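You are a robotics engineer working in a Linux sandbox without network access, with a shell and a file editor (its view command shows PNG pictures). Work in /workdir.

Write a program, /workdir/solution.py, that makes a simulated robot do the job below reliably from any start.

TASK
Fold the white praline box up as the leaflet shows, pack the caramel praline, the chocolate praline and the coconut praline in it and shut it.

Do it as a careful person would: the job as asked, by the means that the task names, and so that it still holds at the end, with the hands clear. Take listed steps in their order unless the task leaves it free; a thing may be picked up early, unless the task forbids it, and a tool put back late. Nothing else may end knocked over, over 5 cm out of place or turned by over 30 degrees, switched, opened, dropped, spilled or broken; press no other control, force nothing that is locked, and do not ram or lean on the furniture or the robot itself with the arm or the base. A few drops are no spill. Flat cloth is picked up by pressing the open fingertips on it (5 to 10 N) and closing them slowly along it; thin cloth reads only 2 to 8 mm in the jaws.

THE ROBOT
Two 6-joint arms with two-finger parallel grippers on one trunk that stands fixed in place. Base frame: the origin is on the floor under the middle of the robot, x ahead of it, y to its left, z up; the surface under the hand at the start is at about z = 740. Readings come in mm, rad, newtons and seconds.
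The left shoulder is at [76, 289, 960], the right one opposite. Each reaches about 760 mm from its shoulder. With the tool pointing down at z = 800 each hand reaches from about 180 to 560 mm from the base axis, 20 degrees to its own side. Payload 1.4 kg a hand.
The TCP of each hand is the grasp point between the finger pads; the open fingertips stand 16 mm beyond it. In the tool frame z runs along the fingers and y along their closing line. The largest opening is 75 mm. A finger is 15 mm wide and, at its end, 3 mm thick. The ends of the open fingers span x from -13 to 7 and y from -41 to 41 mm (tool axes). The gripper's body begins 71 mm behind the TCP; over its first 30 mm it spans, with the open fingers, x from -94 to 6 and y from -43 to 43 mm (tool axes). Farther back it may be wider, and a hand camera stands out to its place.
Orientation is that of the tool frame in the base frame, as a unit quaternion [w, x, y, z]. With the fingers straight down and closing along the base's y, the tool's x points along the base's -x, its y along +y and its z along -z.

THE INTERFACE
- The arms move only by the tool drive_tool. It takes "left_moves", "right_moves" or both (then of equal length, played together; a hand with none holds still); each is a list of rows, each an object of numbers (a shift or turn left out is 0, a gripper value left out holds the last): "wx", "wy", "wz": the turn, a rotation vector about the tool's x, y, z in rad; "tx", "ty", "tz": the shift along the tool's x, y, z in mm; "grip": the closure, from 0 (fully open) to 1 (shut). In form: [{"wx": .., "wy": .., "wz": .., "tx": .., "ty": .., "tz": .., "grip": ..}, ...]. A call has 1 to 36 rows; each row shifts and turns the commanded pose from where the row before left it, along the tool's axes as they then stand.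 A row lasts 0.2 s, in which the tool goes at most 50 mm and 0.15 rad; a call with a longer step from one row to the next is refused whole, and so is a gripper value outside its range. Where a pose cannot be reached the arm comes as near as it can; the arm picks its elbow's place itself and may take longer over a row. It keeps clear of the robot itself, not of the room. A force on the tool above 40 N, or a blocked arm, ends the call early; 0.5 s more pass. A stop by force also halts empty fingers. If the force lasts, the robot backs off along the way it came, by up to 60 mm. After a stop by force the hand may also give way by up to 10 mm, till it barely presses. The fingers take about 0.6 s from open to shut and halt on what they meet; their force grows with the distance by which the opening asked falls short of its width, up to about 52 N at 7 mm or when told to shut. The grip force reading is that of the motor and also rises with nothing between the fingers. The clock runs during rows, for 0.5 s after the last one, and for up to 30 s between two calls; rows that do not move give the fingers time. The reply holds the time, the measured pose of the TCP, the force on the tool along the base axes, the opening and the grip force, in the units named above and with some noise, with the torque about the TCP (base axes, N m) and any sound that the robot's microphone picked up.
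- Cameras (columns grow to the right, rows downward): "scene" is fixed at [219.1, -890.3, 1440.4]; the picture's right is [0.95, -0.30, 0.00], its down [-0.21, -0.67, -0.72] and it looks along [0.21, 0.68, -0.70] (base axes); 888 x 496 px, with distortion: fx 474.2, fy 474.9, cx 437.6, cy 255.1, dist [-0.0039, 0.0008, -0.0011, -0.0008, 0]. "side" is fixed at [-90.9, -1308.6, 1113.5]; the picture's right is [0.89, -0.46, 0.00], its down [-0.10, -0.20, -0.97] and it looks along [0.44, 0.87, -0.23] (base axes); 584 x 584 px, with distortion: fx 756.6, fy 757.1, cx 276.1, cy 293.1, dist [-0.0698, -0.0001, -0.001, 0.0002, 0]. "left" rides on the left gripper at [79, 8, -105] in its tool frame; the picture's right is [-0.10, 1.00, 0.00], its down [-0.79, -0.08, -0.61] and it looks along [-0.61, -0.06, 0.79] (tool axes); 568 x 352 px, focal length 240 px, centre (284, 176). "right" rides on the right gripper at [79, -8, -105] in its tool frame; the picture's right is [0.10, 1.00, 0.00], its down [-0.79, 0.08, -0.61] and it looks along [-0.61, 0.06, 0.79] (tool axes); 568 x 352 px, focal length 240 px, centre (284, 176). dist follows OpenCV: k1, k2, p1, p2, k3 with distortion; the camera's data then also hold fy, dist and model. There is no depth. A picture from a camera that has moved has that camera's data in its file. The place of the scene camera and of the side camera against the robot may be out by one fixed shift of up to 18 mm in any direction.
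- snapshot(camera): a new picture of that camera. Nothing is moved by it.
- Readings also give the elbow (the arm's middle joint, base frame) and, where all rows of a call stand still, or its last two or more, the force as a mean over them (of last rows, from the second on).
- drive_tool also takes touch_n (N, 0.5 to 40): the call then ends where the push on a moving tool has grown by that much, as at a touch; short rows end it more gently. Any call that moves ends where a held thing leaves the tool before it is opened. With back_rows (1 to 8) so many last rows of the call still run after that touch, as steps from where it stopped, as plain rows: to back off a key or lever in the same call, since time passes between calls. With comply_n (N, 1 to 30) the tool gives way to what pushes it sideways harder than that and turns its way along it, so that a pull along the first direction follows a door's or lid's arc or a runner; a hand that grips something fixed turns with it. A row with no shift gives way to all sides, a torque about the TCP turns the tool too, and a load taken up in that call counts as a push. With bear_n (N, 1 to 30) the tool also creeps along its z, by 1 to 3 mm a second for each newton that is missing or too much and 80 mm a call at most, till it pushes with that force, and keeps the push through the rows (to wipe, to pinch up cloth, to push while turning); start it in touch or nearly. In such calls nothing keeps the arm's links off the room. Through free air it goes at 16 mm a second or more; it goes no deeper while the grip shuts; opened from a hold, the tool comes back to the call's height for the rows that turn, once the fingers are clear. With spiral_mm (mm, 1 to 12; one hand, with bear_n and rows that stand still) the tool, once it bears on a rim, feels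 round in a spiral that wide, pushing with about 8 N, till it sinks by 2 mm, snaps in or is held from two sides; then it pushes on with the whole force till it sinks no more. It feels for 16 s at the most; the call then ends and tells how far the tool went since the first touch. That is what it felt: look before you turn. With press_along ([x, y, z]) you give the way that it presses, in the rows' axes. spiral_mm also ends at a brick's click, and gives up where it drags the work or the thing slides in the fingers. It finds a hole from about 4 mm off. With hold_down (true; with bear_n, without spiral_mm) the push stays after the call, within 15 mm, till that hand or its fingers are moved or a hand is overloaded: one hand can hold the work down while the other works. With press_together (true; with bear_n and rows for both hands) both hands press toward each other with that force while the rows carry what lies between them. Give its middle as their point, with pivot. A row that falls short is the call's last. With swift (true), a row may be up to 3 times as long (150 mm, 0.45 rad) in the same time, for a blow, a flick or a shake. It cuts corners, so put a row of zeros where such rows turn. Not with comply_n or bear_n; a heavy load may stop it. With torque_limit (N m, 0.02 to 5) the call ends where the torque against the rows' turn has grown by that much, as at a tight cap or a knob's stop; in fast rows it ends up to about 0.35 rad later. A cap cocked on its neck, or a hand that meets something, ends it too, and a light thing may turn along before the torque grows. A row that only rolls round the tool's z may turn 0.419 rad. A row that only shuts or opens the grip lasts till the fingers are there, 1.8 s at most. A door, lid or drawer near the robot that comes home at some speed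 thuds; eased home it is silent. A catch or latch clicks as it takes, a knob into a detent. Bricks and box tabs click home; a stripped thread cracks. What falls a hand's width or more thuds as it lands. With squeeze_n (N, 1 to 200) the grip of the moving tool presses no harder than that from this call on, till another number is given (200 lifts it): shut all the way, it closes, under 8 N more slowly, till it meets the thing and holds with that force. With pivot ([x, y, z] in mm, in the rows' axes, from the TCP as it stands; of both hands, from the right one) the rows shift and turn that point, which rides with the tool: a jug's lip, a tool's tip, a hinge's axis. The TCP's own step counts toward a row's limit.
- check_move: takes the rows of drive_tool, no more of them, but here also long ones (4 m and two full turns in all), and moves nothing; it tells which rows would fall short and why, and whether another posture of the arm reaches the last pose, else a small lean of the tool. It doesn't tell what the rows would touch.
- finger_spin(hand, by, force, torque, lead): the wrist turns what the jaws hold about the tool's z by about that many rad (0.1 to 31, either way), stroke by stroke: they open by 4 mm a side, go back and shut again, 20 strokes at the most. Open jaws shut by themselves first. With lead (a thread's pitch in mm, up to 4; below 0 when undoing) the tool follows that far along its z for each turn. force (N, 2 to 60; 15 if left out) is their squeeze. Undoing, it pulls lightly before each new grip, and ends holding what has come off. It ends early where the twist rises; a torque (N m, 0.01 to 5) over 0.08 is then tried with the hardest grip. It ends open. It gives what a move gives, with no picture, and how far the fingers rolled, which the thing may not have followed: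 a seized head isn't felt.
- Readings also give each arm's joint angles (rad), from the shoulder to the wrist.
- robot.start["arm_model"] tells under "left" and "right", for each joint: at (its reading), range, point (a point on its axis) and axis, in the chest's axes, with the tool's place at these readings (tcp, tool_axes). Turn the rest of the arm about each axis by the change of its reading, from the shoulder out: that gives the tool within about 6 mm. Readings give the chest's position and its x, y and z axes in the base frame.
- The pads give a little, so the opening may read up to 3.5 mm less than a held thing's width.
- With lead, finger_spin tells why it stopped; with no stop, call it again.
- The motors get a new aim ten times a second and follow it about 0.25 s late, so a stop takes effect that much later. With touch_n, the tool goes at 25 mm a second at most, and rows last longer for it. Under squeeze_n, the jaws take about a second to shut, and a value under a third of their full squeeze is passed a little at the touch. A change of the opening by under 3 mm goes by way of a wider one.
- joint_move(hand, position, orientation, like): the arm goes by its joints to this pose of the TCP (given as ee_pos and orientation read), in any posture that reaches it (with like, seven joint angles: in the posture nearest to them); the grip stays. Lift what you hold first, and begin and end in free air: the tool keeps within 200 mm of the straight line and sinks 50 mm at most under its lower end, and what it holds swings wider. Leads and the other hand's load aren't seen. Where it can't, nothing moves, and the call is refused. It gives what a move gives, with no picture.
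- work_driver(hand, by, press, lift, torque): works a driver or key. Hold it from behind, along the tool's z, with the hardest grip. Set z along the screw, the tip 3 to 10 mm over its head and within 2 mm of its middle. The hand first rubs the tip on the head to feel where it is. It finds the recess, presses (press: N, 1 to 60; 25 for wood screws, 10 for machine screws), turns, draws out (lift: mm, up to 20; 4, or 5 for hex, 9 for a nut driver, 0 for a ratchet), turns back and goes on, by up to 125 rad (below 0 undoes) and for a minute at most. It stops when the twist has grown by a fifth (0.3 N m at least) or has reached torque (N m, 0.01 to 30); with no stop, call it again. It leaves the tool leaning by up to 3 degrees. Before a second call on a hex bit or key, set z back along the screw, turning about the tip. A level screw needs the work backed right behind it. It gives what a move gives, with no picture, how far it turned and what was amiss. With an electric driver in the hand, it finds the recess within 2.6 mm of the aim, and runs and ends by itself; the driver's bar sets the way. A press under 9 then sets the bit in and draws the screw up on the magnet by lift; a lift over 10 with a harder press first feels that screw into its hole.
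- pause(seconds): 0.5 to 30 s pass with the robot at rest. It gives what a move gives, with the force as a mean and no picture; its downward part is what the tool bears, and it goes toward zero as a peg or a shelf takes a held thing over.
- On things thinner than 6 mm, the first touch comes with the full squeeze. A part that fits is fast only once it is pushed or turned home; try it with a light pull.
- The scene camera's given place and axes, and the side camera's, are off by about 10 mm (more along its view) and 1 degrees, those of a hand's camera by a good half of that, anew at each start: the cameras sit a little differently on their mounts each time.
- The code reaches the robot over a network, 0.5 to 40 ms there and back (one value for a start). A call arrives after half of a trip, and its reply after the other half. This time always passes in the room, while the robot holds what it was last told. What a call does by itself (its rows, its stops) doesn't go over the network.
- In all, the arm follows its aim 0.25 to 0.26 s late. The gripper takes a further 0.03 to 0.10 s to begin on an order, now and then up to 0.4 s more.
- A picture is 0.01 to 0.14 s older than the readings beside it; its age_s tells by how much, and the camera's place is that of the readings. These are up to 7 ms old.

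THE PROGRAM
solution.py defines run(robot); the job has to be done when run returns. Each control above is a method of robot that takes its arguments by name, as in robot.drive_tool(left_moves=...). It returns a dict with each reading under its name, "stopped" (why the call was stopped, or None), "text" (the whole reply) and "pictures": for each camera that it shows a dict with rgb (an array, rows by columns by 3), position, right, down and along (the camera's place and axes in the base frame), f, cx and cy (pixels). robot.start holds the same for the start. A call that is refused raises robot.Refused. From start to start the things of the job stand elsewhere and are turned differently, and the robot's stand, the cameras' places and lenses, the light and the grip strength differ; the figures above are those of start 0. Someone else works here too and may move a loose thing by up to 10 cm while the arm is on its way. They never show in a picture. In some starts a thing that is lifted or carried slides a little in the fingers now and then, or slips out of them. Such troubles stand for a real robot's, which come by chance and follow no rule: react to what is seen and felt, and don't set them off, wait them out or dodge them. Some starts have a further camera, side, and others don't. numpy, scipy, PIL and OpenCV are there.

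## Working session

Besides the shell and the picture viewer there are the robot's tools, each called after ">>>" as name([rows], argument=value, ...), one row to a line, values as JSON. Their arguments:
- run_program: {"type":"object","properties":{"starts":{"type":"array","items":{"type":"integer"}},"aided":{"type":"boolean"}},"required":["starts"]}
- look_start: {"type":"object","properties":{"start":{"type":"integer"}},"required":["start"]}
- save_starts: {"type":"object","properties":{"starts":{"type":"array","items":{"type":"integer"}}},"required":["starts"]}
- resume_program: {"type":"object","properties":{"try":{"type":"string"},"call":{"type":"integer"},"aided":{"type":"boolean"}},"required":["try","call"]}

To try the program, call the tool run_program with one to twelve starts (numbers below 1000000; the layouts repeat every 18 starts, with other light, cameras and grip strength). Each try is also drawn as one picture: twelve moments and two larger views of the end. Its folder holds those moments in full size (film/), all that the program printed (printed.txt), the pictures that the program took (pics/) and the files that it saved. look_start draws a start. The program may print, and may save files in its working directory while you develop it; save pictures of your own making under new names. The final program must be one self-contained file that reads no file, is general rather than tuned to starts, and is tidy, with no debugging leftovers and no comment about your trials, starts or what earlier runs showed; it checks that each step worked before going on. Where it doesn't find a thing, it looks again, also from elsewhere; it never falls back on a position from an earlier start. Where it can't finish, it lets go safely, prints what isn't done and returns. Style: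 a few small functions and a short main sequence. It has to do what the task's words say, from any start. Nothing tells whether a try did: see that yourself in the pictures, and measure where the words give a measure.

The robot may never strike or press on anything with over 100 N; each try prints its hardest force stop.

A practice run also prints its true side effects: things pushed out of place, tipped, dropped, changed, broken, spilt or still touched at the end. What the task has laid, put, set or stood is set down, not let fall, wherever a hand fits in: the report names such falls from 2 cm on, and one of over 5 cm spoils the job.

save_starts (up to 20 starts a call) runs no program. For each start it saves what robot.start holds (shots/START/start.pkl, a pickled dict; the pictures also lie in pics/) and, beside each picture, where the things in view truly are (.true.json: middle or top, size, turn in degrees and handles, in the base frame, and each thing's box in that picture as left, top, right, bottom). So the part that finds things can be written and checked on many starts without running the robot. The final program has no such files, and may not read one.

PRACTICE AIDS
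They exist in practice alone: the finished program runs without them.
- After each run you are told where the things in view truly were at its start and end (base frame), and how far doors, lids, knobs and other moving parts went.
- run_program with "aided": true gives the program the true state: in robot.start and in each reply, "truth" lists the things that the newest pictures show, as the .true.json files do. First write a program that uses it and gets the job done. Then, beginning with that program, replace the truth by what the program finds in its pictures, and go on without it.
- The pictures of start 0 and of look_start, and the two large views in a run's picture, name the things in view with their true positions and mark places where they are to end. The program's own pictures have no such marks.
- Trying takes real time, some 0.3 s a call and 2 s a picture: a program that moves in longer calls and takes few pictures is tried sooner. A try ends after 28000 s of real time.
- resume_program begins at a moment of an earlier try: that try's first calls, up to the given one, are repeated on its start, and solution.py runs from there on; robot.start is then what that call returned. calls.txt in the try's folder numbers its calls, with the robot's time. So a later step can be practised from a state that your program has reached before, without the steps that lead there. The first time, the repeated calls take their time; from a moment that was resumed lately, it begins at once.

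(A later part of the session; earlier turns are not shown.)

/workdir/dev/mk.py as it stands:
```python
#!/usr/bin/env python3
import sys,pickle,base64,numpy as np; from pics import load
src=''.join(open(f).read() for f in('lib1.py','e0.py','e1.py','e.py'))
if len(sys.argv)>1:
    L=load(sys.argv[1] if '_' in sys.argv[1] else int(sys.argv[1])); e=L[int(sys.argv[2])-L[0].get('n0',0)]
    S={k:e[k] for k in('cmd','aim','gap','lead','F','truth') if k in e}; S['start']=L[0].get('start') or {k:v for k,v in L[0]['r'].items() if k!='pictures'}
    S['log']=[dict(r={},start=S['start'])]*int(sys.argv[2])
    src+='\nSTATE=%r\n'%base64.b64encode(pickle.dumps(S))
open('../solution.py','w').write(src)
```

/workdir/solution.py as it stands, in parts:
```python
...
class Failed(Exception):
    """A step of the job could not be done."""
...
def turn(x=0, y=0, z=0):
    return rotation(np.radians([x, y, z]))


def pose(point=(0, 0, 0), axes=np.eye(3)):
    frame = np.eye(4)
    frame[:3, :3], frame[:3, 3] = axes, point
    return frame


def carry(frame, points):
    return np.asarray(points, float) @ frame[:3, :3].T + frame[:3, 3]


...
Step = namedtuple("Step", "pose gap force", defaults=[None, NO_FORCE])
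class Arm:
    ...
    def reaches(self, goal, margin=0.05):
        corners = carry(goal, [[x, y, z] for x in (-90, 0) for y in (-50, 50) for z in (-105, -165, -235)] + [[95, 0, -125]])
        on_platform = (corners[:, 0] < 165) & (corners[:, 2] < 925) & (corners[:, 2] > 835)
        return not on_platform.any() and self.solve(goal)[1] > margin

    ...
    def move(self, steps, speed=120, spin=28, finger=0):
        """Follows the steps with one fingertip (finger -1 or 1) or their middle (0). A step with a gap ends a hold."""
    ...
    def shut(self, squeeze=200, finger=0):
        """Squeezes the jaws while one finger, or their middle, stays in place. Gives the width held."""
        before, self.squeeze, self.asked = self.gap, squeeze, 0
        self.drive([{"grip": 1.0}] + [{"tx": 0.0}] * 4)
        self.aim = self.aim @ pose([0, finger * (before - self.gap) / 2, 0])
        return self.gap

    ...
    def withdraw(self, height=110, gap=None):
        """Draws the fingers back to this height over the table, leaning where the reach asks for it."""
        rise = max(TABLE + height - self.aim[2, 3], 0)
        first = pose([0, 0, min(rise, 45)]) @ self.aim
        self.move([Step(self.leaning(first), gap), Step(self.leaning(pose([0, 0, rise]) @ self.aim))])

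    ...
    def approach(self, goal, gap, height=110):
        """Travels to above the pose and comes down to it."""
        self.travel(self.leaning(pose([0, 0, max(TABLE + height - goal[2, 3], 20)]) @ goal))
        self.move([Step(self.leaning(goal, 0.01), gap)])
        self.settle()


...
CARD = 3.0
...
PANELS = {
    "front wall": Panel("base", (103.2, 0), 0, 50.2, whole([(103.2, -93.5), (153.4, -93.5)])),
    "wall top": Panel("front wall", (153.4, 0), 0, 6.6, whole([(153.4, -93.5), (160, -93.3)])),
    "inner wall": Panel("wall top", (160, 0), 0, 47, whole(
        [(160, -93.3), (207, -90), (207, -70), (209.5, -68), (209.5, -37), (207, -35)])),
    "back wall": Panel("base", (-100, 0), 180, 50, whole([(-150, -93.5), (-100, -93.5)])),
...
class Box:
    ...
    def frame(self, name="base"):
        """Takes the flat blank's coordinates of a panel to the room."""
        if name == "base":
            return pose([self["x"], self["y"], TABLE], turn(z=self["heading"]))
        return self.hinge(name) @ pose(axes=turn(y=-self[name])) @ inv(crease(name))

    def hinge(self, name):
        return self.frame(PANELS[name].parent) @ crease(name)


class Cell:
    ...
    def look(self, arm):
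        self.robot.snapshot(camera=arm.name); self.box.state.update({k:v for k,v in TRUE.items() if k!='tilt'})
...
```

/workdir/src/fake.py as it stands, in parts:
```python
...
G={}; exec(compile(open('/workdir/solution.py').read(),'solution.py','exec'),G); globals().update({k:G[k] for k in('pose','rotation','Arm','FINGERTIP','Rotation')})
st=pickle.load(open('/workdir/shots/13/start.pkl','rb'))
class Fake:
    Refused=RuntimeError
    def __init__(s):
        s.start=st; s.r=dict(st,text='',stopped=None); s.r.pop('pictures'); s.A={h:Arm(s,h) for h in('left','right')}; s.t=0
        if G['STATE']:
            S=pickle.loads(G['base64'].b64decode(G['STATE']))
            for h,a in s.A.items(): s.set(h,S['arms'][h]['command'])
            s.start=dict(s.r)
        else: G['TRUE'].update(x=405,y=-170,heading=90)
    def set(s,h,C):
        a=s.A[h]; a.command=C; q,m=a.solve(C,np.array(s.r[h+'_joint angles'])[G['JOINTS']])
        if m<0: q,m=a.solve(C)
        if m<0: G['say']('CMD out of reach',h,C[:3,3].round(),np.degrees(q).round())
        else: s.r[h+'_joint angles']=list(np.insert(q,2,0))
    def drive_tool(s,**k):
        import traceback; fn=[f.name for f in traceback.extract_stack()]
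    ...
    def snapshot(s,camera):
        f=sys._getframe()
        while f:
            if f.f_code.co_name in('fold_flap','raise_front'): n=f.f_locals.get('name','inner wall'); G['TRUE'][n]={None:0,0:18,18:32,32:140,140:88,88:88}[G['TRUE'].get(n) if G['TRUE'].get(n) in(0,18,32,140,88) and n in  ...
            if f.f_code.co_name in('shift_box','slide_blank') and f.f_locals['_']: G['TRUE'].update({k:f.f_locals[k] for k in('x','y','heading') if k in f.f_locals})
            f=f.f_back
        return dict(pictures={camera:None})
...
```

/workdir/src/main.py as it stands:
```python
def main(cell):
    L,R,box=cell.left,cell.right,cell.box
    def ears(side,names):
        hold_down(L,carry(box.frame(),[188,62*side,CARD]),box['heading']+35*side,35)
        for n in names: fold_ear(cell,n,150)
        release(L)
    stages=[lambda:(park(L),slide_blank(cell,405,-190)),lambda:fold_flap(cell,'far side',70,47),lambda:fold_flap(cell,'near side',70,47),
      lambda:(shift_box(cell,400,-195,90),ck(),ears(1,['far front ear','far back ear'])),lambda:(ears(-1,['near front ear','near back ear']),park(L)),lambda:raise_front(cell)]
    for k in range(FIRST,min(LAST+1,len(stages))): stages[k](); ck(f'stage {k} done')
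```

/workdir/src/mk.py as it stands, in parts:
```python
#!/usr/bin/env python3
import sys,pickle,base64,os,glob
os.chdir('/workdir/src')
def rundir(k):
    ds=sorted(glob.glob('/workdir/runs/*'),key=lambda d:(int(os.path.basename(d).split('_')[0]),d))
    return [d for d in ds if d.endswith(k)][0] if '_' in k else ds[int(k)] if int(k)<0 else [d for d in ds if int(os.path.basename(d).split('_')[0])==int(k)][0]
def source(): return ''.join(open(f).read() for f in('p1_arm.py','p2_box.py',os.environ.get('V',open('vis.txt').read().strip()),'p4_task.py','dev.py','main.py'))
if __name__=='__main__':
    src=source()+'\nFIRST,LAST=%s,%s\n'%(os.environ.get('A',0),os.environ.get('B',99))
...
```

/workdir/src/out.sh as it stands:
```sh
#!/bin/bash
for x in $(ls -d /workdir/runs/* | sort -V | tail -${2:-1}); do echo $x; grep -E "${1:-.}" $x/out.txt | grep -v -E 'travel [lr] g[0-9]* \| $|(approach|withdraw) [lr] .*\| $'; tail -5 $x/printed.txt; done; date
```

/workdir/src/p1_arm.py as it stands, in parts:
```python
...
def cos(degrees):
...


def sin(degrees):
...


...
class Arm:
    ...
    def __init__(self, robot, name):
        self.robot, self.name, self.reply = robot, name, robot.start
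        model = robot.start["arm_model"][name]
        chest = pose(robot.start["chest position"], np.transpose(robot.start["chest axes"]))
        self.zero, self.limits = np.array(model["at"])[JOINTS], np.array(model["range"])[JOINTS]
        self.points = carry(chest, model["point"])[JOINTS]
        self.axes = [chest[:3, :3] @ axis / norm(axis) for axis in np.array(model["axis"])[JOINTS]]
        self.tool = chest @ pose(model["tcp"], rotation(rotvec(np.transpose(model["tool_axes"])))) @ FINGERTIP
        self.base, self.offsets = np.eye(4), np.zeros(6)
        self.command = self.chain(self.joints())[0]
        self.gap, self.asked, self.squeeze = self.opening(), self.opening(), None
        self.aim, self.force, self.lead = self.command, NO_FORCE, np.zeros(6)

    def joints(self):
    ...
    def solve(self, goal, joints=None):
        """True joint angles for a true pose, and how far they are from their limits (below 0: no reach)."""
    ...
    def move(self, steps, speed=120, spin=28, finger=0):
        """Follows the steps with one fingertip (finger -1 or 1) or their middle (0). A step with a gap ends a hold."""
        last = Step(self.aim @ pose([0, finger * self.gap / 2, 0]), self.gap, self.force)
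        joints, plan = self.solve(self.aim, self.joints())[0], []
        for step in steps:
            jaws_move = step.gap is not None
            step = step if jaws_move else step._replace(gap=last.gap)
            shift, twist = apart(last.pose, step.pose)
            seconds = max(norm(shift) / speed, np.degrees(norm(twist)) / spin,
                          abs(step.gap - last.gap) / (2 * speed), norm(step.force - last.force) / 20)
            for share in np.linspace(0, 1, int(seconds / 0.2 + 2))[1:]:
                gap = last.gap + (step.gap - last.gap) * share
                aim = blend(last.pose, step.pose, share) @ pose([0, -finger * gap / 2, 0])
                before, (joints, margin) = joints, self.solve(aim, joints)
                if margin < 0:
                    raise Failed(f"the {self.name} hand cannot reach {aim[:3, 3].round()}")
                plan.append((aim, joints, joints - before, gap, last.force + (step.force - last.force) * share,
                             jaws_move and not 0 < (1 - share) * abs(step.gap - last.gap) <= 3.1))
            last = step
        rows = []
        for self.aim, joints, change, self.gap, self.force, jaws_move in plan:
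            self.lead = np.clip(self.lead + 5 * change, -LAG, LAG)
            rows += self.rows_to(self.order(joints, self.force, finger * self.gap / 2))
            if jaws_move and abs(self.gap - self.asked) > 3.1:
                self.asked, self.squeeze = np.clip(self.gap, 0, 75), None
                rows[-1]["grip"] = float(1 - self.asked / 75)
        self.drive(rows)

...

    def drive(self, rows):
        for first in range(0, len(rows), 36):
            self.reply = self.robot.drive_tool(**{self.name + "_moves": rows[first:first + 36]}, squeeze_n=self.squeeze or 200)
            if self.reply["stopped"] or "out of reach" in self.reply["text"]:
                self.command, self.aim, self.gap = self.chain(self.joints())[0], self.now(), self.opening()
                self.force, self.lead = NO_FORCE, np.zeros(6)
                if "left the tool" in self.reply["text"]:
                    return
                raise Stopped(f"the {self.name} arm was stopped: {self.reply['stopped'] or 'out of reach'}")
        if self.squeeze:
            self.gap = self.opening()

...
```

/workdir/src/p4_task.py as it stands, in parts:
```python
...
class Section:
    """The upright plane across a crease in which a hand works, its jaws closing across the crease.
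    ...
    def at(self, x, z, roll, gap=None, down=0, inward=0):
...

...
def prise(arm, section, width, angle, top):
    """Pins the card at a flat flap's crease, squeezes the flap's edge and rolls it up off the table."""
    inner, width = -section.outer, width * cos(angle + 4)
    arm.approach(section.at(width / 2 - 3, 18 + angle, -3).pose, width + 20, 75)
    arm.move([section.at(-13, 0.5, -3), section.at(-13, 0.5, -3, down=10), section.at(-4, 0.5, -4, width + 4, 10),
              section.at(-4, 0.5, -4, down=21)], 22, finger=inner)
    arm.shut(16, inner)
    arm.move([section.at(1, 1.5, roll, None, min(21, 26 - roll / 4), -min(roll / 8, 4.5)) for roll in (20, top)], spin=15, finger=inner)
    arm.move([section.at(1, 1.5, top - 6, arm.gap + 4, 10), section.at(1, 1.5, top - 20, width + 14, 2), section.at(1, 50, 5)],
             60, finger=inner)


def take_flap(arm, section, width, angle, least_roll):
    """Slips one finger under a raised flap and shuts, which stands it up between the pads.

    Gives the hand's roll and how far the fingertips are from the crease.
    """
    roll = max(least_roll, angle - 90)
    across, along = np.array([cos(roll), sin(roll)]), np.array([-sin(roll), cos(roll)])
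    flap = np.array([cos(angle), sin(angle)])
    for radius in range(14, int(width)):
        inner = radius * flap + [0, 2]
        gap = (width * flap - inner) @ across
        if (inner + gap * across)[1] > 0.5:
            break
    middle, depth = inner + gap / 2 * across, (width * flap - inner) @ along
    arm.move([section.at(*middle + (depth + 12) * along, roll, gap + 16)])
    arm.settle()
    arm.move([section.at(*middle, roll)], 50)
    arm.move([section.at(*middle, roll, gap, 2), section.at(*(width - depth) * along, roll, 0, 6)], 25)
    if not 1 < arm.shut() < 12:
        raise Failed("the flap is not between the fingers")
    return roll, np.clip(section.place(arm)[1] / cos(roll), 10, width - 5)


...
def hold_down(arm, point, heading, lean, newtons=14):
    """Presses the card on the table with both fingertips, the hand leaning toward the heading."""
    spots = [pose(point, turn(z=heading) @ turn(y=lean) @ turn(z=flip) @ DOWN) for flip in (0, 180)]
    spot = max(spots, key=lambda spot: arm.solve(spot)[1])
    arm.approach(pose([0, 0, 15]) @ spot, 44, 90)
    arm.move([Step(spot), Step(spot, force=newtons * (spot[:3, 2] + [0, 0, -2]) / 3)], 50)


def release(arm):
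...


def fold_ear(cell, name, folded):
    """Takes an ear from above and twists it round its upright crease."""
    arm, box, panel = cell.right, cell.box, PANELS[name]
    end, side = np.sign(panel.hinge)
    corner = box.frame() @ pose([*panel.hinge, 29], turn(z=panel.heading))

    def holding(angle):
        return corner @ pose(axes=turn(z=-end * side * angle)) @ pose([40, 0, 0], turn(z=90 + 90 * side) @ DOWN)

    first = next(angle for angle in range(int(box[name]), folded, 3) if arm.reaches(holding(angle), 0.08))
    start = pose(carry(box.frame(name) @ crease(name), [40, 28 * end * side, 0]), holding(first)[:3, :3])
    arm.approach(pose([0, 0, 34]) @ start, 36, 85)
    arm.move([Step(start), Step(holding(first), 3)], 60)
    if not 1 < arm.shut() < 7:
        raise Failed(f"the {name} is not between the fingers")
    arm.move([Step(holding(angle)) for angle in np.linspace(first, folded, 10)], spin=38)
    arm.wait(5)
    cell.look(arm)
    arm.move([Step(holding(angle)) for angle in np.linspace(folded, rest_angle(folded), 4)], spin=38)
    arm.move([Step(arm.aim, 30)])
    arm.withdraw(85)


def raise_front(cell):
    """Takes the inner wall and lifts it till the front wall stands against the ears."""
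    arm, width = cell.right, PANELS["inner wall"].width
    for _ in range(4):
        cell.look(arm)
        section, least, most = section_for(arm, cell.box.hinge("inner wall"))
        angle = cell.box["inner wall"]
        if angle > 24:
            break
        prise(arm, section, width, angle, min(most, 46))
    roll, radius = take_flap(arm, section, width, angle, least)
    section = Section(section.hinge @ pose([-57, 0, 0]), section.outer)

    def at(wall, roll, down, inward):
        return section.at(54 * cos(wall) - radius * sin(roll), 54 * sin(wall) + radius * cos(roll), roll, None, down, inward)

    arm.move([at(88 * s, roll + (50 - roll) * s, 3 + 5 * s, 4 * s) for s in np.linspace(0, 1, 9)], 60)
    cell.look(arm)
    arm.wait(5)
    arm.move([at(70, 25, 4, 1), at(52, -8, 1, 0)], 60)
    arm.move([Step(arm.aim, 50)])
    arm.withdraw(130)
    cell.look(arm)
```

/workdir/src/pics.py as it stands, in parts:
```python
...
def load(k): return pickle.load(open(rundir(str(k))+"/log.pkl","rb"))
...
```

>>> resume_program(try="031_start13", call=109, aided=true)

```text
start 13: the program ran to its end; ended at 277 s after 5 calls; force stops 0; side effects: treat box inner is still touched; picture: runs/032_start13/film.png
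truly, at the start (base frame, mm): white praline box middle [404.0, -51.0, 741.0], turned 179.0 degrees; caramel praline middle [478.0, 294.0, 758.0], turned -86.0 degrees; white praline box inside top [404.0, -53.0, 743.0], turned 179.0 degrees; chocolate praline middle [398.0, 289.0, 758.0], turned -46.0 degrees; coconut praline middle [318.0, 283.0, 758.0], turned -6.0 degrees; white praline box right side middle [283.0, -50.0, 741.0], turned to 0.0 degrees (shut 90.0, open 0.0); praline board middle [398.0, 289.0, 745.0], turned 94.0 degrees; white praline box right front ear middle [284.0, 78.0, 741.0], turned to -0.0 degrees (shut 90.0, open 0.0); white praline box right back ear middle [281.0, -176.0, 741.0], turned to 0.0 degrees (shut 90.0, open 0.0); white praline box inner wall middle [406.0, 132.0, 741.0], turned to 0.0 degrees (shut 90.0, open 0.0); white praline box front wall middle [405.0, 76.0, 741.0], turned to -0.0 degrees (shut 90.0, open 0.0); white praline box wall top middle [406.0, 104.0, 741.0], turned to -0.0 degrees (shut 90.0, open 0.0); white praline box back wall middle [403.0, -178.0, 741.0], turned to -0.0 degrees (shut 90.0, open 0.0); white praline box left side middle [526.0, -52.0, 741.0], turned to 0.0 degrees (shut 90.0, open 0.0); white praline box right lid wing middle [290.0, -301.0, 741.0], turned to 0.0 degrees (shut 90.0, open 0.0); white praline box left front ear middle [527.0, 75.0, 741.0], turned to -0.0 degrees (shut 90.0, open 0.0)
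truly, at the end (base frame, mm): white praline box middle [405.0, -197.0, 742.0], turned 179.0 degrees; caramel praline middle [478.0, 294.0, 758.0], turned -86.0 degrees; white praline box inside top [405.0, -199.0, 743.0], turned 179.0 degrees; chocolate praline middle [398.0, 289.0, 758.0], turned -46.0 degrees; coconut praline middle [318.0, 283.0, 758.0], turned -6.0 degrees; white praline box inner wall middle [408.0, -14.0, 741.0], turned to 0.1 degrees (shut 90.0, open 0.0); white praline box right front ear middle [305.0, -68.0, 766.0], turned to -0.0 degrees (shut 90.0, open 0.0); white praline box wall top middle [408.0, -42.0, 742.0], turned to -0.2 degrees (shut 90.0, open 0.0); white praline box left front ear middle [474.0, -99.0, 767.0], turned to 87.5 degrees (shut 90.0, open 0.0); white praline box front wall middle [407.0, -71.0, 742.0], turned to -0.0 degrees (shut 90.0, open 0.0); white praline box right side middle [303.0, -196.0, 766.0], turned to 77.5 degrees (shut 90.0, open 0.0); white praline box left side middle [502.0, -199.0, 767.0], turned to 89.4 degrees (shut 90.0, open 0.0); praline box leaflet middle [732.0, -55.0, 873.0], turned -75.0 degrees; white praline box right back ear middle [301.0, -322.0, 766.0], turned to 0.3 degrees (shut 90.0, open 0.0); white praline box back wall middle [403.0, -324.0, 742.0], turned to -0.0 degrees (shut 90.0, open 0.0); white praline box left back ear middle [472.0, -298.0, 767.0], turned to 87.6 degrees (shut 90.0, open 0.0)
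truly, parts that move: white praline box right side turns from 90 (shut) to 0 (open) degrees: 0 at the start, 0 to 77.7 on the way, 77.5 at the end; white praline box right front ear turns from 90 (shut) to 0 (open) degrees: -0 at the start, -0 to -0 on the way, -0 at the end; white praline box right back ear turns from 90 (shut) to 0 (open) degrees: 0 at the start, 0 to 0.3 on the way, 0.3 at the end; white praline box inner wall turns from 90 (shut) to 0 (open) degrees: 0 at the start, -0.1 to 0.4 on the way, 0.1 at the end; white praline box front wall turns from 90 (shut) to 0 (open) degrees: -0 at the start, -0.1 to 0.6 on the way, -0 at the end; white praline box wall top turns from 90 (shut) to 0 (open) degrees: -0 at the start, -0.3 to -0 on the way, -0.2 at the end; white praline box back wall turns from 90 (shut) to 0 (open) degrees: -0 at the start, -1 to -0 on the way, -0 at the end; white praline box left side turns from 90 (shut) to 0 (open) degrees: 0 at the start, 0 to 90.3 on the way, 89.4 at the end
```

```bash
cd /workdir/src && ./out.sh
```

```text
/workdir/runs/032_start13
112 ears/hold_down l e -2,2,1 F 1,-6,16 g44 | 
113 approach/travel REFUSED it found no way there; nothing moved
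114 approach/travel r e -4,-3,-3 F 5,-3,0 g30 |  right hand out of reach, approached as far as the arm can: row 15 (row 15: the arm would meet the other arm; short by 9.0 mm and 0.052 rad)
EXC <run_path>.Stopped: the right arm was stopped: out of reach ['run:581', 'main:595', '<lambda>:594', 'ears:591', 'fold_ear:496', 'approach:260', 'travel:166', 'move:203', 'drive:219']
== ck 114 end t=277 cpu 1
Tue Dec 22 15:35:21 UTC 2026
```

```bash
cd /workdir/src && ls ../runs/032_start13/film ../runs/032_start13; python3 -c "
import cv2
im=cv2.imread('../runs/032_start13/film.png'); print(im.shape); h=im.shape[0]; cv2.imwrite('../view/a.png',im[int(h*.6):])"
```

```text
../runs/032_start13:
calls.txt
ck.pkl
film
film.png
log.pkl
out.txt
printed.txt
solution.py

../runs/032_start13/film:
00_200s.png
01_210s.png
02_210s.png
03_222s.png
04_222s.png
05_238s.png
06_238s.png
07_255s.png
08_255s.png
09_270s.png
10_270s.png
11_277s.png
(1000, 1280, 3)
```

View /workdir/view/a.png

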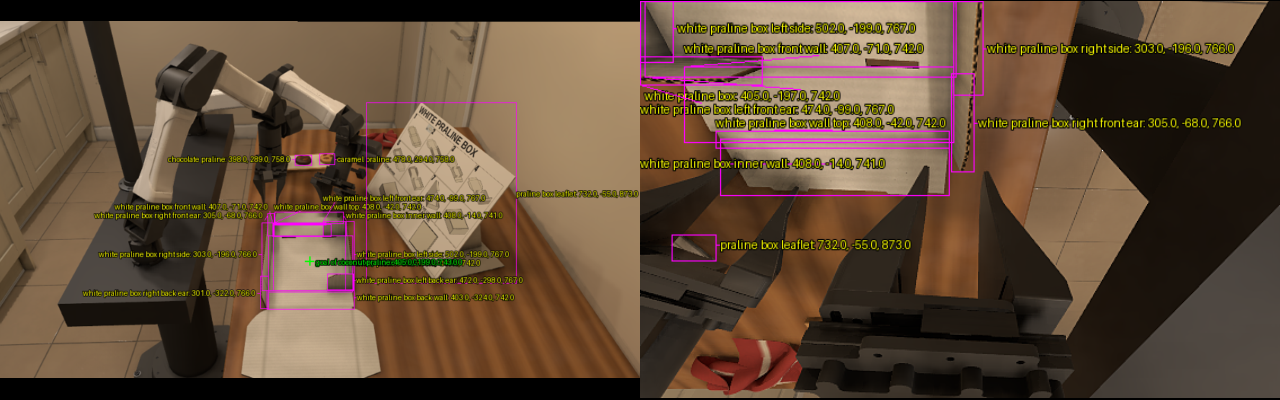

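```bash
cd /workdir/src && python3 - <<'E'
s=open('fake.py').read()
s=s.replace("class Fake:","""from scipy.spatial.distance import cdist
def grid(x,y,z): return [[a,b,c] for a in np.linspace(*x) for b in np.linspace(*y) for c in np.linspace(*z)]
HAND=np.array(grid((-94,6,6),(-55,55,6),(-90,-120,2))+[[-44+36*np.cos(t),36*np.sin(t),z] for t in np.arange(0,6.28,.52) for z in range(-140,-281,-28)]+grid((60,100,3),(-22,22,3),(-105,-150,3))+grid((-45,6,3),(-40,40,3),(-45,-45,1))+grid((0,0,1),(-25,25,3),(0,0,1)))
CL={}
class Fake:""")
s=s.replace("        if m<0: q,m=a.solve(C)\n","""        if m<0: q,m=a.solve(C)
        D=cdist(*[G['carry'](b.command,HAND) for b in s.A.values()]); k=len(G['CK']); i,j=np.unravel_index(D.argmin(),D.shape)
        if D.min()<CL.get(k,[90])[0]: CL[k]=(round(D.min()),G['CELL'][0].robot.n if G['CELL'] else 0,HAND[i].round(),HAND[j].round())
""")
s+="\nprint('clearance',CL)\n"
open('fake.py','w').write(s)
E
python3 fake.py | tail -1; sed -i 's/\[188,62\*side,CARD\]),box\[.heading.\]+35\*side,35)/[190,70*side,CARD]),box["heading"]+45*side,38,10)/' main.py; sed -i 's/@ spot, 44, 90)/@ spot, 36, 90)/' p4_task.py;  A=3 ./mk.py 31 84 && python3 fake.py | tail -2
```

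```text
clearance {0: (6, 0, array([ -74.,  -55., -120.]), array([-20.,   0., -45.]))}
== ck 112 end t=55 cpu 1
clearance {1: (44, 93, array([-94.,  55., -90.]), array([ 100.,   22., -105.]))}
```

```bash
cd /workdir/src && sed -i 's/        if D.min()<CL/        if G["CELL"] and D.min()<CL/' fake.py && python3 fake.py | tail -3; cp ../runs/032_start13/solution.py ../solution.py;  python3 fake.py | tail -1
```

```text
EXC Failed: the left hand cannot reach [472.  -3. 748.] ['run:581', 'main:595', '<lambda>:594', 'ears:590', 'hold_down:477', 'move:192']
== ck 112 end t=55 cpu 1
clearance {1: (44, 93, array([-94.,  55., -90.]), array([ 100.,   22., -105.]))}
clearance {0: (18, 117, array([ -94.,  -55., -120.]), array([-94., -55., -90.]))}
```

```bash
cd /workdir/src && sed -i 's/\[190,70\*side,CARD\]),box\["heading"\]+45\*side,38,10)/[188,66*side,CARD]),box["heading"]+5+25*side,35,11)/' main.py && sed -i 's/pose(\[40, 0, 0\], turn(z=90 + 90 \* side) @ DOWN)/pose([40, 0, 0], axes)/; s/^    corner = box.frame() @ pose(\[\*panel.hinge, 29\], turn(z=panel.heading))/&\n    axes = turn(y=-22) @ turn(z=180) @ DOWN if side > 0 else DOWN/; s/arm.approach(pose(\[0, 0, 34\]) @ start, 36, 85)/arm.approach(pose([0, 0, 34]) @ start, 36, 75)/' p4_task.py && A=4 ./mk.py 31 109 && python3 fake.py | tail -3
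```

```text
== ck 161 stage 5 done t=103 cpu 2
== ck 161 end t=103 cpu 2
clearance {0: (49, 117, array([ -94.,  -55., -120.]), array([-94., -55., -90.]))}
```

>>> resume_program(try="031_start13", call=109, aided=true)

```text
start 13: the program ran to its end; ended at 401 s after 59 calls; force stops 0; side effects: none; picture: runs/033_start13/film.png
truly, at the start (base frame, mm): white praline box middle [404.0, -51.0, 741.0], turned 179.0 degrees; caramel praline middle [478.0, 294.0, 758.0], turned -86.0 degrees; white praline box inside top [404.0, -53.0, 743.0], turned 179.0 degrees; chocolate praline middle [398.0, 289.0, 758.0], turned -46.0 degrees; coconut praline middle [318.0, 283.0, 758.0], turned -6.0 degrees; white praline box right side middle [283.0, -50.0, 741.0], turned to 0.0 degrees (shut 90.0, open 0.0); praline board middle [398.0, 289.0, 745.0], turned 94.0 degrees; white praline box right front ear middle [284.0, 78.0, 741.0], turned to -0.0 degrees (shut 90.0, open 0.0); white praline box right back ear middle [281.0, -176.0, 741.0], turned to 0.0 degrees (shut 90.0, open 0.0); white praline box inner wall middle [406.0, 132.0, 741.0], turned to 0.0 degrees (shut 90.0, open 0.0); white praline box front wall middle [405.0, 76.0, 741.0], turned to -0.0 degrees (shut 90.0, open 0.0); white praline box wall top middle [406.0, 104.0, 741.0], turned to -0.0 degrees (shut 90.0, open 0.0); white praline box back wall middle [403.0, -178.0, 741.0], turned to -0.0 degrees (shut 90.0, open 0.0); white praline box left side middle [526.0, -52.0, 741.0], turned to 0.0 degrees (shut 90.0, open 0.0); white praline box right lid wing middle [290.0, -301.0, 741.0], turned to 0.0 degrees (shut 90.0, open 0.0); white praline box left front ear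 middle [527.0, 75.0, 741.0], turned to -0.0 degrees (shut 90.0, open 0.0)
truly, at the end (base frame, mm): white praline box middle [407.0, -232.0, 742.0], turned 176.0 degrees; caramel praline middle [478.0, 294.0, 758.0], turned -86.0 degrees; white praline box inside top [407.0, -233.0, 743.0], turned 176.0 degrees; chocolate praline middle [398.0, 289.0, 758.0], turned -46.0 degrees; coconut praline middle [318.0, 283.0, 758.0], turned -6.0 degrees; white praline box inner wall middle [417.0, -63.0, 764.0], turned to 63.5 degrees (shut 90.0, open 0.0); white praline box wall top middle [416.0, -77.0, 742.0], turned to 1.3 degrees (shut 90.0, open 0.0); white praline box front wall middle [415.0, -105.0, 742.0], turned to 0.4 degrees (shut 90.0, open 0.0); white praline box left front ear middle [486.0, -137.0, 773.0], turned to 87.3 degrees (shut 90.0, open 0.0); white praline box right front ear middle [340.0, -128.0, 772.0], turned to 87.0 degrees (shut 90.0, open 0.0); praline board middle [398.0, 289.0, 745.0], turned 94.0 degrees; white praline box left side middle [509.0, -238.0, 766.0], turned to 76.8 degrees (shut 90.0, open 0.0); white praline box right side middle [305.0, -225.0, 766.0], turned to 77.8 degrees (shut 90.0, open 0.0); white praline box left back ear middle [475.0, -336.0, 772.0], turned to 86.8 degrees (shut 90.0, open 0.0); white praline box right back ear middle [326.0, -327.0, 772.0], turned to 86.9 degrees (shut 90.0, open 0.0); praline box leaflet middle [732.0, -55.0, 873.0], turned -75.0 degrees
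truly, parts that move: white praline box right side turns from 90 (shut) to 0 (open) degrees: 0 at the start, 0 to 90.1 on the way, 77.8 at the end; white praline box right front ear turns from 90 (shut) to 0 (open) degrees: -0 at the start, -0.3 to 150.2 on the way, 87 at the end; white praline box right back ear turns from 90 (shut) to 0 (open) degrees: 0 at the start, -0.6 to 150 on the way, 86.9 at the end; white praline box inner wall turns from 90 (shut) to 0 (open) degrees: 0 at the start, 0 to 110.7 on the way, 63.5 at the end; white praline box front wall turns from 90 (shut) to 0 (open) degrees: -0 at the start, -0.9 to 9.2 on the way, 0.4 at the end; white praline box wall top turns from 90 (shut) to 0 (open) degrees: -0 at the start, -1.8 to 10.6 on the way, 1.3 at the end; white praline box back wall turns from 90 (shut) to 0 (open) degrees: -0 at the start, -0.8 to 3.3 on the way, -0 at the end; white praline box left side turns from 90 (shut) to 0 (open) degrees: 0 at the start, 0 to 89.4 on the way, 76.8 at the end
```

```bash
cd /workdir/src && ./out.sh
```

```text
/workdir/runs/033_start13
112 ears/hold_down l e 1,3,1 F 0,-5,14 g36 | 
115 ears/fold_ear r e 1,0,0 F -3,5,1 g3 | NS89
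116 fold_ear/shut r e 1,0,0 F -2,6,1 g2/57 | NS90
117 ears/fold_ear r e -3,-1,0 F -3,4,1 g2/58 | NF150 BW-1
120 ears/fold_ear r e -1,-1,1 F 3,-3,-1 g2/58 | NF92 BW0
121 ears/fold_ear r e 0,-1,1 F 2,-3,-1 g30 | NS78 NF88
125 ears/fold_ear r e -2,1,-2 F 1,0,2 g3 | 404,-198 NS89
126 fold_ear/shut r e -2,0,-1 F 1,1,3 g2/58 | NS90 NB-1
127 ears/fold_ear r e 2,-1,0 F 1,0,0 g2/58 | 405,-199 NB150 FW-1 BW-1
130 ears/fold_ear r e -2,-2,0 F 1,-5,-2 g2/58 | NB92 FW0 BW0
131 ears/fold_ear r e -1,-2,0 F 1,0,0 g30 | NS78 NB88
133 ears/release l e 1,1,3 F 1,2,3 g36 | 
== ck 135 stage 4 done t=322 cpu 1
139 raise_fro/prise r e 2,2,-3 F -8,6,21 g50 | FF87 FB87
140 prise/shut r e 5,2,-2 F -2,2,21 g45/17 | IW1
141 raise_fro/prise r e 5,4,1 F 0,0,1 g31/0 | 406,-198 FS82 FF112 WT-1 IW9 stopped in row 18 (right hand): the held thing left the tool; the commanded pose is now the measured one
142 raise_fro/prise r e -3,-1,-4 F -8,11,0 g61 | 406,-211 h88 NF87 FF88 NB87 FW-1 WT-2
146 raise_fro/prise r e 4,4,0 F -4,5,22 g50 | 
147 prise/shut r e 8,3,-1 F -2,2,22 g40/10 | 406,-209 FF87
148 raise_fro/prise r e 4,4,5 F -3,1,17 g39/17 | FS81 FF128 FW0 WT6 IW51
149 raise_fro/prise r e 1,-1,1 F 1,-1,0 g60 | 408,-211 FS80 FF88 FW-1 WT-2 IW18
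153 raise_fro/prise r e 5,0,0 F -1,0,21 g48 | 
154 prise/shut r e 7,0,-1 F -1,1,22 g42/12 | 408,-208 FF87
155 raise_fro/prise r e 3,2,3 F -3,0,18 g41/16 | FS78 FF134 FW0 WT5 IW60
156 raise_fro/prise r e 0,-1,0 F 4,-5,1 g58 | 409,-210 h87 FS77 FF88 WT0 IW29
158 raise_fro/take_flap r e -1,-1,1 F -9,9,1 g41 | 
159 raise_fro/take_flap r e -1,1,-2 F 8,-8,-1 g41 | 
160 raise_fro/take_flap r e 1,-2,-4 F -3,5,5 g4 | FF87 WT7 IW65
161 take_flap/shut r e 2,-2,-3 F 3,-1,4 g4/6 | 
162 raise_fro r e -26,4,-35 F 2,-1,2 g2/58 | 399,-291 t1 FW9 WT11 IW111 BW1
165 raise_fro r e -1,-1,-3 F -7,8,-1 g2/58 | 407,-234 h86 t7 FW4 WT2 IW68 BW3
166 raise_fro r e -1,0,-1 F -2,3,1 g50 | 407,-233 t0 FW0 WT1 IW64 BW0
== ck 168 stage 5 done t=401 cpu 2
== ck 168 end t=401 cpu 2
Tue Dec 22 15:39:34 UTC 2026
```

```bash
cd /workdir/src && which gcc cc g++ clang; python3 - <<'E'
from pics import *
for run,ns in((31,(92,94,95,102,104,105)),(33,(117,119,120,127,129,130)),(29,(59,61,62,70,72,73))):
  for e in load(run):
    r=e['r']
    if e['n'] in ns and 'right_moment' in r: print(run,e['n'],e['name'],r['right_moment'],r['right_force'])
E
```

```text
31 92 drive_tool [0.22, 0.12, -0.14] [13.6, 3.9, -0.3]
31 95 drive_tool [0.04, -0.13, 0.02] [2.9, 1.6, 1.0]
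31 102 drive_tool [0.15, 0.11, 0.14] [11.5, 0.0, -2.1]
31 105 drive_tool [0.21, -0.09, -0.1] [-2.3, -0.5, 0.6]
33 117 drive_tool [0.05, -0.12, 0.09] [-4.5, -3.2, 1.1]
33 120 drive_tool [-0.09, -0.06, -0.09] [2.8, 3.2, -1.2]
33 127 drive_tool [-0.2, -0.08, -0.19] [0.1, 1.2, 0.2]
33 130 drive_tool [0.04, 0.04, 0.14] [4.6, 1.1, -1.7]
29 59 drive_tool [-0.01, -0.2, 0.05] [-9.6, -1.9, 7.8]
29 61 pause [-0.12, -0.16, 0.11] [-3.5, 0.0, 7.4]
29 62 drive_tool [0.01, 0.11, 0.09] [4.8, 1.5, 1.9]
29 70 drive_tool [0.01, -0.04, 0.01] [-8.2, -1.9, 6.0]
29 72 pause [-0.01, -0.14, 0.09] [-3.7, -1.1, 5.8]
29 73 drive_tool [0.24, 0.12, 0.18] [4.1, 3.7, 2.3]which: no gcc in (/usr/local/sbin:/usr/local/bin:/usr/sbin:/usr/bin:/sbin:/bin)
which: no cc in (/usr/local/sbin:/usr/local/bin:/usr/sbin:/usr/bin:/sbin:/bin)
which: no g++ in (/usr/local/sbin:/usr/local/bin:/usr/sbin:/usr/bin:/sbin:/bin)
which: no clang in (/usr/local/sbin:/usr/local/bin:/usr/sbin:/usr/bin:/sbin:/bin)
```

```bash
cd /workdir/src && python3 - <<'E'
s=open('p4_task.py').read()
a=s.index('def raise_front')
s=s[:a]+'''def lift_inner_wall(cell):
    """Bends the inner wall up a little, the fingers passing between the ears."""
    arm, box = cell.right, cell.box
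    for _ in range(5):
        cell.look(arm)
        if box["inner wall"] > 14:
            return
        section = Section(box.hinge("inner wall") @ pose([0, 30, 0]), 1)
        prise(arm, section, PANELS["inner wall"].width, box["inner wall"], 36)
    raise Failed("the inner wall does not lift")


def roll_front(cell):
    """Lifts the inner wall with one finger, rolls it over the ears and pinches it home."""
    arm, box = cell.left, cell.box
    depth = 47 * sin(box["inner wall"])

    def way(angle):
        return np.array([cos(angle), sin(angle)])

    def tip(wall, bend):
        edge = 50.2 * way(wall) + 6.6 * way(wall + 0.55 * bend - 9) + 47 * way(wall + bend)
        return edge - depth * way(max(wall + bend, 80)) + (3 - bend / 120) * way(max(wall + bend, 80) - 90)

    for lean in range(0, 41, 4):
        section = Section(box.hinge("front wall") @ pose([0, 45, 0]), 1, -lean)
        steps = [section.at(*tip(wall, bend), roll, gap, -push * cos(wall + bend), push * sin(wall + bend))
                 for wall, bend, roll, gap, push in ROLL_OVER]
        if all(arm.reaches(step.pose) for step in steps):
            break
    start = tip(0, box["inner wall"])[0] + 12
    arm.approach(section.at(start, 15, -22).pose, 0, 80)
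    arm.move([section.at(start, 0, -22, down=1), section.at(start - 12, 0, -22, down=1, inward=1)], 40, finger=-1)
    for k in range(0, len(steps), 3):
        arm.move(steps[k:k + 3], 45, finger=-1)
        cell.look(arm)
    arm.shut()
    cell.look(arm)
    arm.move([Step(arm.aim, 40)])
    arm.withdraw(90)
    cell.look(arm)


# front wall's angle, bend of the two creases above it, hand's roll, gap, push
ROLL_OVER = [(8, 42, -22, None, 1), (25, 50, -22, None, 1.5), (45, 52, -22, 30, 2), (65, 55, -22, 60, 2),
             (88, 60, -22, 70, 2.5), (92, 80, -22, 70, 3), (92, 100, -22, 62, 4), (92, 120, -18, 46, 4),
             (91, 140, -10, 33, 3), (90, 160, -3, 22, 1), (90, 180, 0, 9, 0)]
'''
s=s.replace("-push * cos(wall + bend)","-push * cos(wall + bend)")
open('p4_task.py','w').write(s)
s=open('main.py').read()
s=s.replace("lambda:raise_front(cell)]","lambda:lift_inner_wall(cell),\n      lambda:(hold_down(R,carry(box.frame(),[-50,0,CARD]),box['heading']+170,28,16),roll_front(cell),release(R))]")
open('main.py','w').write(s)
E
A=5 ./mk.py 33 135; sed -i "s/'fold_flap','raise_front'/'fold_flap','lift_inner_wall'/" fake.py; python3 fake.py | tail -4; python3 - <<'E'
exec(open('/workdir/solution.py').read())
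s=Section(pose([0,0,0],turn(z=90)),1,-20); print(s.at(0,0,0).pose.round(2))
E
```

```text
== ck 143 stage 5 done t=14 cpu 1
== ck 164 stage 6 done t=39 cpu 1
== ck 164 end t=39 cpu 1
clearance {1: (50, 156, array([  6., -55., -90.]), array([-94.,  55., -90.]))}
[[-0.94  0.    0.34  0.  ]
 [ 0.    1.   -0.    0.  ]
 [-0.34  0.   -0.94  0.  ]
 [ 0.    0.    0.    1.  ]]
```

>>> resume_program(try="033_start13", call=135, aided=true)

```text
start 13: the program ran to its end; ended at 358 s after 14 calls; force stops 1, the hardest at 40 N; side effects: treat box inner is still touched; picture: runs/034_start13/film.png
truly, at the start (base frame, mm): white praline box middle [404.0, -51.0, 741.0], turned 179.0 degrees; caramel praline middle [478.0, 294.0, 758.0], turned -86.0 degrees; white praline box inside top [404.0, -53.0, 743.0], turned 179.0 degrees; chocolate praline middle [398.0, 289.0, 758.0], turned -46.0 degrees; coconut praline middle [318.0, 283.0, 758.0], turned -6.0 degrees; white praline box right side middle [283.0, -50.0, 741.0], turned to 0.0 degrees (shut 90.0, open 0.0); praline board middle [398.0, 289.0, 745.0], turned 94.0 degrees; white praline box right front ear middle [284.0, 78.0, 741.0], turned to -0.0 degrees (shut 90.0, open 0.0); white praline box right back ear middle [281.0, -176.0, 741.0], turned to 0.0 degrees (shut 90.0, open 0.0); white praline box inner wall middle [406.0, 132.0, 741.0], turned to 0.0 degrees (shut 90.0, open 0.0); white praline box front wall middle [405.0, 76.0, 741.0], turned to -0.0 degrees (shut 90.0, open 0.0); white praline box wall top middle [406.0, 104.0, 741.0], turned to -0.0 degrees (shut 90.0, open 0.0); white praline box back wall middle [403.0, -178.0, 741.0], turned to -0.0 degrees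 (shut 90.0, open 0.0); white praline box left side middle [526.0, -52.0, 741.0], turned to 0.0 degrees (shut 90.0, open 0.0); white praline box right lid wing middle [290.0, -301.0, 741.0], turned to 0.0 degrees (shut 90.0, open 0.0); white praline box left front ear middle [527.0, 75.0, 741.0], turned to -0.0 degrees (shut 90.0, open 0.0)
truly, at the end (base frame, mm): white praline box middle [403.0, -210.0, 742.0], turned 179.0 degrees; caramel praline middle [478.0, 294.0, 758.0], turned -86.0 degrees; white praline box inside top [403.0, -212.0, 743.0], turned 179.0 degrees; chocolate praline middle [398.0, 289.0, 758.0], turned -46.0 degrees; coconut praline middle [318.0, 283.0, 758.0], turned -6.0 degrees; white praline box inner wall middle [407.0, -28.0, 748.0], turned to 16.3 degrees (shut 90.0, open 0.0); white praline box wall top middle [406.0, -55.0, 742.0], turned to -1.3 degrees (shut 90.0, open 0.0); white praline box front wall middle [406.0, -83.0, 742.0], turned to -0.8 degrees (shut 90.0, open 0.0); white praline box right front ear middle [332.0, -109.0, 773.0], turned to 86.8 degrees (shut 90.0, open 0.0); white praline box left front ear middle [472.0, -112.0, 767.0], turned to 87.3 degrees (shut 90.0, open 0.0); white praline box right side middle [301.0, -208.0, 766.0], turned to 77.7 degrees (shut 90.0, open 0.0); praline board middle [398.0, 289.0, 745.0], turned 94.0 degrees; white praline box left side middle [499.0, -213.0, 767.0], turned to 89.7 degrees (shut 90.0, open 0.0); white praline box right back ear middle [326.0, -309.0, 772.0], turned to 86.2 degrees (shut 90.0, open 0.0); white praline box left back ear middle [469.0, -312.0, 767.0], turned to 86.2 degrees (shut 90.0, open 0.0); white praline box back wall middle [400.0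, -337.0, 742.0], turned to 0.2 degrees (shut 90.0, open 0.0)
truly, parts that move: white praline box right side turns from 90 (shut) to 0 (open) degrees: 0 at the start, 0 to 90.1 on the way, 77.7 at the end; white praline box right front ear turns from 90 (shut) to 0 (open) degrees: -0 at the start, -0.3 to 150.2 on the way, 86.8 at the end; white praline box right back ear turns from 90 (shut) to 0 (open) degrees: 0 at the start, -0.6 to 150 on the way, 86.2 at the end; white praline box inner wall turns from 90 (shut) to 0 (open) degrees: 0 at the start, 0 to 44.5 on the way, 16.3 at the end; white praline box front wall turns from 90 (shut) to 0 (open) degrees: -0 at the start, -0.8 to 0.5 on the way, -0.8 at the end; white praline box wall top turns from 90 (shut) to 0 (open) degrees: -0 at the start, -1.7 to 5.7 on the way, -1.3 at the end; white praline box back wall turns from 90 (shut) to 0 (open) degrees: -0 at the start, -0.8 to 0.2 on the way, 0.2 at the end; white praline box left side turns from 90 (shut) to 0 (open) degrees: 0 at the start, 0 to 90 on the way, 89.7 at the end
```

```bash
cd /workdir/src && ./out.sh
```

```text
/workdir/runs/034_start13
139 lift_inne/prise r e 3,1,-2 F -2,0,23 g51 | 405,-198 FF87
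140 prise/shut r e 5,2,-2 F -2,1,20 g46/12 | 405,-197 IW1
141 lift_inne/prise r e 1,2,1 F -2,-3,15 g45/12 | FS90 FF99 WT6 IW34
142 lift_inne/prise r e 0,1,-1 F -9,9,2 g60 | 405,-205 NF87 FF88 NB87 FB87 FW-1 WT-1 IW10
146 lift_inne/prise r e 4,1,0 F -3,2,23 g49 | 
147 prise/shut r e 7,1,-1 F -2,2,22 g42/11 | 405,-202 FF87 WT-2
148 lift_inne/prise r e 4,2,3 F -2,-3,16 g42/10 | 405,-203 FF92 FW0 WT4 IW44
149 lift_inne/prise r e -4,1,-33 F 1,0,2 g40 | 403,-211 FF87 NB86 FB86 FW-1 WT-1 IW16 stopped in row 4 (right hand): the force on the tool passed its limit at 40 N (the readings are from after the stop); the commanded pose is now the measured one
EXC <run_path>.Stopped: the right arm was stopped: stopped in row 4 (right hand): the force on the tool passed its limit at 40 N (the readings are from after the stop); the commanded pose is now the measured one ['run:605', 'main:620', '<lambda>:618', 'lift_inner_wall:517', 'prise:379', 'move:203', 'drive:219']
== ck 149 end t=358 cpu 1
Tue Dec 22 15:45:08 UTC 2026
```

```bash
cd /workdir/src && python3 - <<'E'
s=open('p4_task.py').read()
a=s.index('    arm.move([section.at(1, 1.5, top - 6'); b=s.index('def take_flap')
s=s[:a]+'''    arm.move([section.at(1, 1.5, top - 8, arm.gap + 4, 2), section.at(1, 10, top - 14),
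              section.at(-2, 24, top - 22, width + 14), section.at(-2, 60, 5)], 70, finger=inner)


'''+s[b:]
open('p4_task.py','w').write(s)
s=open('p1_arm.py').read()
s=s.replace("        rows = []\n        for self.aim","        rows, squeeze = [], self.squeeze\n        for self.aim").replace("        self.drive(rows)","        self.drive(rows, squeeze)").replace("def drive(self, rows):","def drive(self, rows, squeeze):").replace("squeeze_n=self.squeeze or 200","squeeze_n=squeeze or 200").replace('* 4)\n        self.aim','* 4, squeeze)\n        self.aim')
open('p1_arm.py','w').write(s)
E
A=5 ./mk.py 33 135; python3 fake.py | tail -2
```

```text
== ck 164 end t=39 cpu 1
clearance {1: (50, 156, array([  6., -55., -90.]), array([-94.,  55., -90.]))}
```

>>> resume_program(try="033_start13", call=135, aided=true)

```text
start 13: the program ran to its end; ended at 382 s after 36 calls; force stops 0; side effects: none; picture: runs/035_start13/film.png
truly, at the start (base frame, mm): white praline box middle [404.0, -51.0, 741.0], turned 179.0 degrees; caramel praline middle [478.0, 294.0, 758.0], turned -86.0 degrees; white praline box inside top [404.0, -53.0, 743.0], turned 179.0 degrees; chocolate praline middle [398.0, 289.0, 758.0], turned -46.0 degrees; coconut praline middle [318.0, 283.0, 758.0], turned -6.0 degrees; white praline box right side middle [283.0, -50.0, 741.0], turned to 0.0 degrees (shut 90.0, open 0.0); praline board middle [398.0, 289.0, 745.0], turned 94.0 degrees; white praline box right front ear middle [284.0, 78.0, 741.0], turned to -0.0 degrees (shut 90.0, open 0.0); white praline box right back ear middle [281.0, -176.0, 741.0], turned to 0.0 degrees (shut 90.0, open 0.0); white praline box inner wall middle [406.0, 132.0, 741.0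], turned to 0.0 degrees (shut 90.0, open 0.0); white praline box front wall middle [405.0, 76.0, 741.0], turned to -0.0 degrees (shut 90.0, open 0.0); white praline box wall top middle [406.0, 104.0, 741.0], turned to -0.0 degrees (shut 90.0, open 0.0); white praline box back wall middle [403.0, -178.0, 741.0], turned to -0.0 degrees (shut 90.0, open 0.0); white praline box left side middle [526.0, -52.0, 741.0], turned to 0.0 degrees (shut 90.0, open 0.0); white praline box right lid wing middle [290.0, -301.0, 741.0], turned to 0.0 degrees (shut 90.0, open 0.0); white praline box left front ear middle [527.0, 75.0, 741.0], turned to -0.0 degrees (shut 90.0, open 0.0)
truly, at the end (base frame, mm): white praline box middle [405.0, -196.0, 741.0], turned 179.0 degrees; caramel praline middle [478.0, 294.0, 758.0], turned -86.0 degrees; white praline box inside top [405.0, -198.0, 743.0], turned 179.0 degrees; chocolate praline middle [398.0, 289.0, 758.0], turned -46.0 degrees; coconut praline middle [318.0, 283.0, 758.0], turned -6.0 degrees; white praline box inner wall middle [407.0, -72.0, 807.0], turned to 67.7 degrees (shut 90.0, open 0.0); white praline box right front ear middle [334.0, -96.0, 772.0], turned to 87.8 degrees (shut 90.0, open 0.0); white praline box wall top middle [408.0, -61.0, 783.0], turned to 3.3 degrees (shut 90.0, open 0.0); white praline box front wall middle [407.0, -79.0, 761.0], turned to 51.2 degrees (shut 90.0, open 0.0); white praline box right back ear middle [330.0, -294.0, 772.0], turned to 87.5 degrees (shut 90.0, open 0.0); white praline box left back ear middle [473.0, -297.0, 767.0], turned to 87.3 degrees (shut 90.0, open 0.0); white praline box back wall middle [403.0, -323.0, 742.0], turned to 0.1 degrees (shut 90.0, open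 0.0); white praline box right side middle [304.0, -194.0, 766.0], turned to 78.0 degrees (shut 90.0, open 0.0); white praline box left front ear middle [474.0, -98.0, 767.0], turned to 87.6 degrees (shut 90.0, open 0.0); white praline box left side middle [502.0, -198.0, 767.0], turned to 89.5 degrees (shut 90.0, open 0.0); white praline box lid middle [401.0, -444.0, 742.0], turned to -0.1 degrees (shut 90.0, open 0.0)
truly, parts that move: white praline box right side turns from 90 (shut) to 0 (open) degrees: 0 at the start, 0 to 83.6 on the way, 78 at the end; white praline box right front ear turns from 90 (shut) to 0 (open) degrees: -0 at the start, -0 to 92.5 on the way, 87.8 at the end; white praline box right back ear turns from 90 (shut) to 0 (open) degrees: 0 at the start, 0 to 87.7 on the way, 87.5 at the end; white praline box inner wall turns from 90 (shut) to 0 (open) degrees: 0 at the start, 0 to 122.7 on the way, 67.7 at the end; white praline box front wall turns from 90 (shut) to 0 (open) degrees: -0 at the start, -0.3 to 90.6 on the way, 51.2 at the end; white praline box wall top turns from 90 (shut) to 0 (open) degrees: -0 at the start, -0.7 to 16.1 on the way, 3.3 at the end; white praline box back wall turns from 90 (shut) to 0 (open) degrees: -0 at the start, -0.1 to 0.1 on the way, 0.1 at the end; white praline box left side turns from 90 (shut) to 0 (open) degrees: 0 at the start, 0 to 90.6 on the way, 89.5 at the end
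```

```bash
cd /workdir/src && ./out.sh
```

```text
/workdir/runs/035_start13
139 lift_inne/prise r e 3,1,-2 F -4,2,22 g51 | 405,-198 FF87 FB87
140 prise/shut r e 6,1,-2 F -2,2,21 g45/14 | 405,-197 IW1
141 lift_inne/prise r e 2,1,1 F -2,-2,16 g44/13 | FS90 FF98 WT5 IW35
142 lift_inne/prise r e 1,0,0 F -5,7,0 g61 | 405,-198 FF88 WT0 IW13
146 lift_inne/prise r e 3,1,-2 F -1,1,21 g49 | 405,-197 IW12
147 prise/shut r e 4,1,-2 F 1,-3,21 g45/15 | WT-1 IW13
148 lift_inne/prise r e 1,2,0 F -2,-4,16 g44/14 | FS91 FF100 WT5 IW49
149 lift_inne/prise r e 0,1,-1 F -8,9,1 g59 | FS90 FF88 WT0 IW21
== ck 150 stage 5 done t=356 cpu 1
153 hold_down r e 1,3,2 F -1,6,22 g36 | 
156 roll_fron l e 0,2,-1 F 1,-2,1 g0 | 
157 roll_fron l e 9,2,-4 F 6,0,-2 g30 | FW34 WT12 IW45
159 roll_fron l e 4,1,3 F 9,6,5 g70 | NF92 FF90 FW91 WT16 IW58
161 roll_fron l e -3,0,19 F 6,7,7 g33 | NS80 FW90 WT13 IW87
163 roll_fron l e -9,0,27 F 7,5,6 g22 | NS81 NF90 WT4 IW107
165 roll_fron/shut l e -5,0,27 F 6,3,8 g14/58 | NS84 IW123
167 roll_fron l e -4,-1,25 F 4,3,6 g40 | NS82 WT8 IW107
168 roll_fron/withdraw l e 2,3,-6 F 7,6,-3 g40 | NS78 NF88 FF88 FW55 WT3 IW72
169 snaps  | FW54
170 release r e 0,2,3 F -1,4,8 g36 | FW51 IW68
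== ck 171 stage 6 done t=382 cpu 1
== ck 171 end t=382 cpu 1
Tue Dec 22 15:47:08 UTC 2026
```

```bash
cd /workdir/src && ./pics.py -1 2 500 160:120,40,440,260 162:120,40,440,260 164:120,40,440,260 166:120,40,440,260
```

```text
(no output)
```

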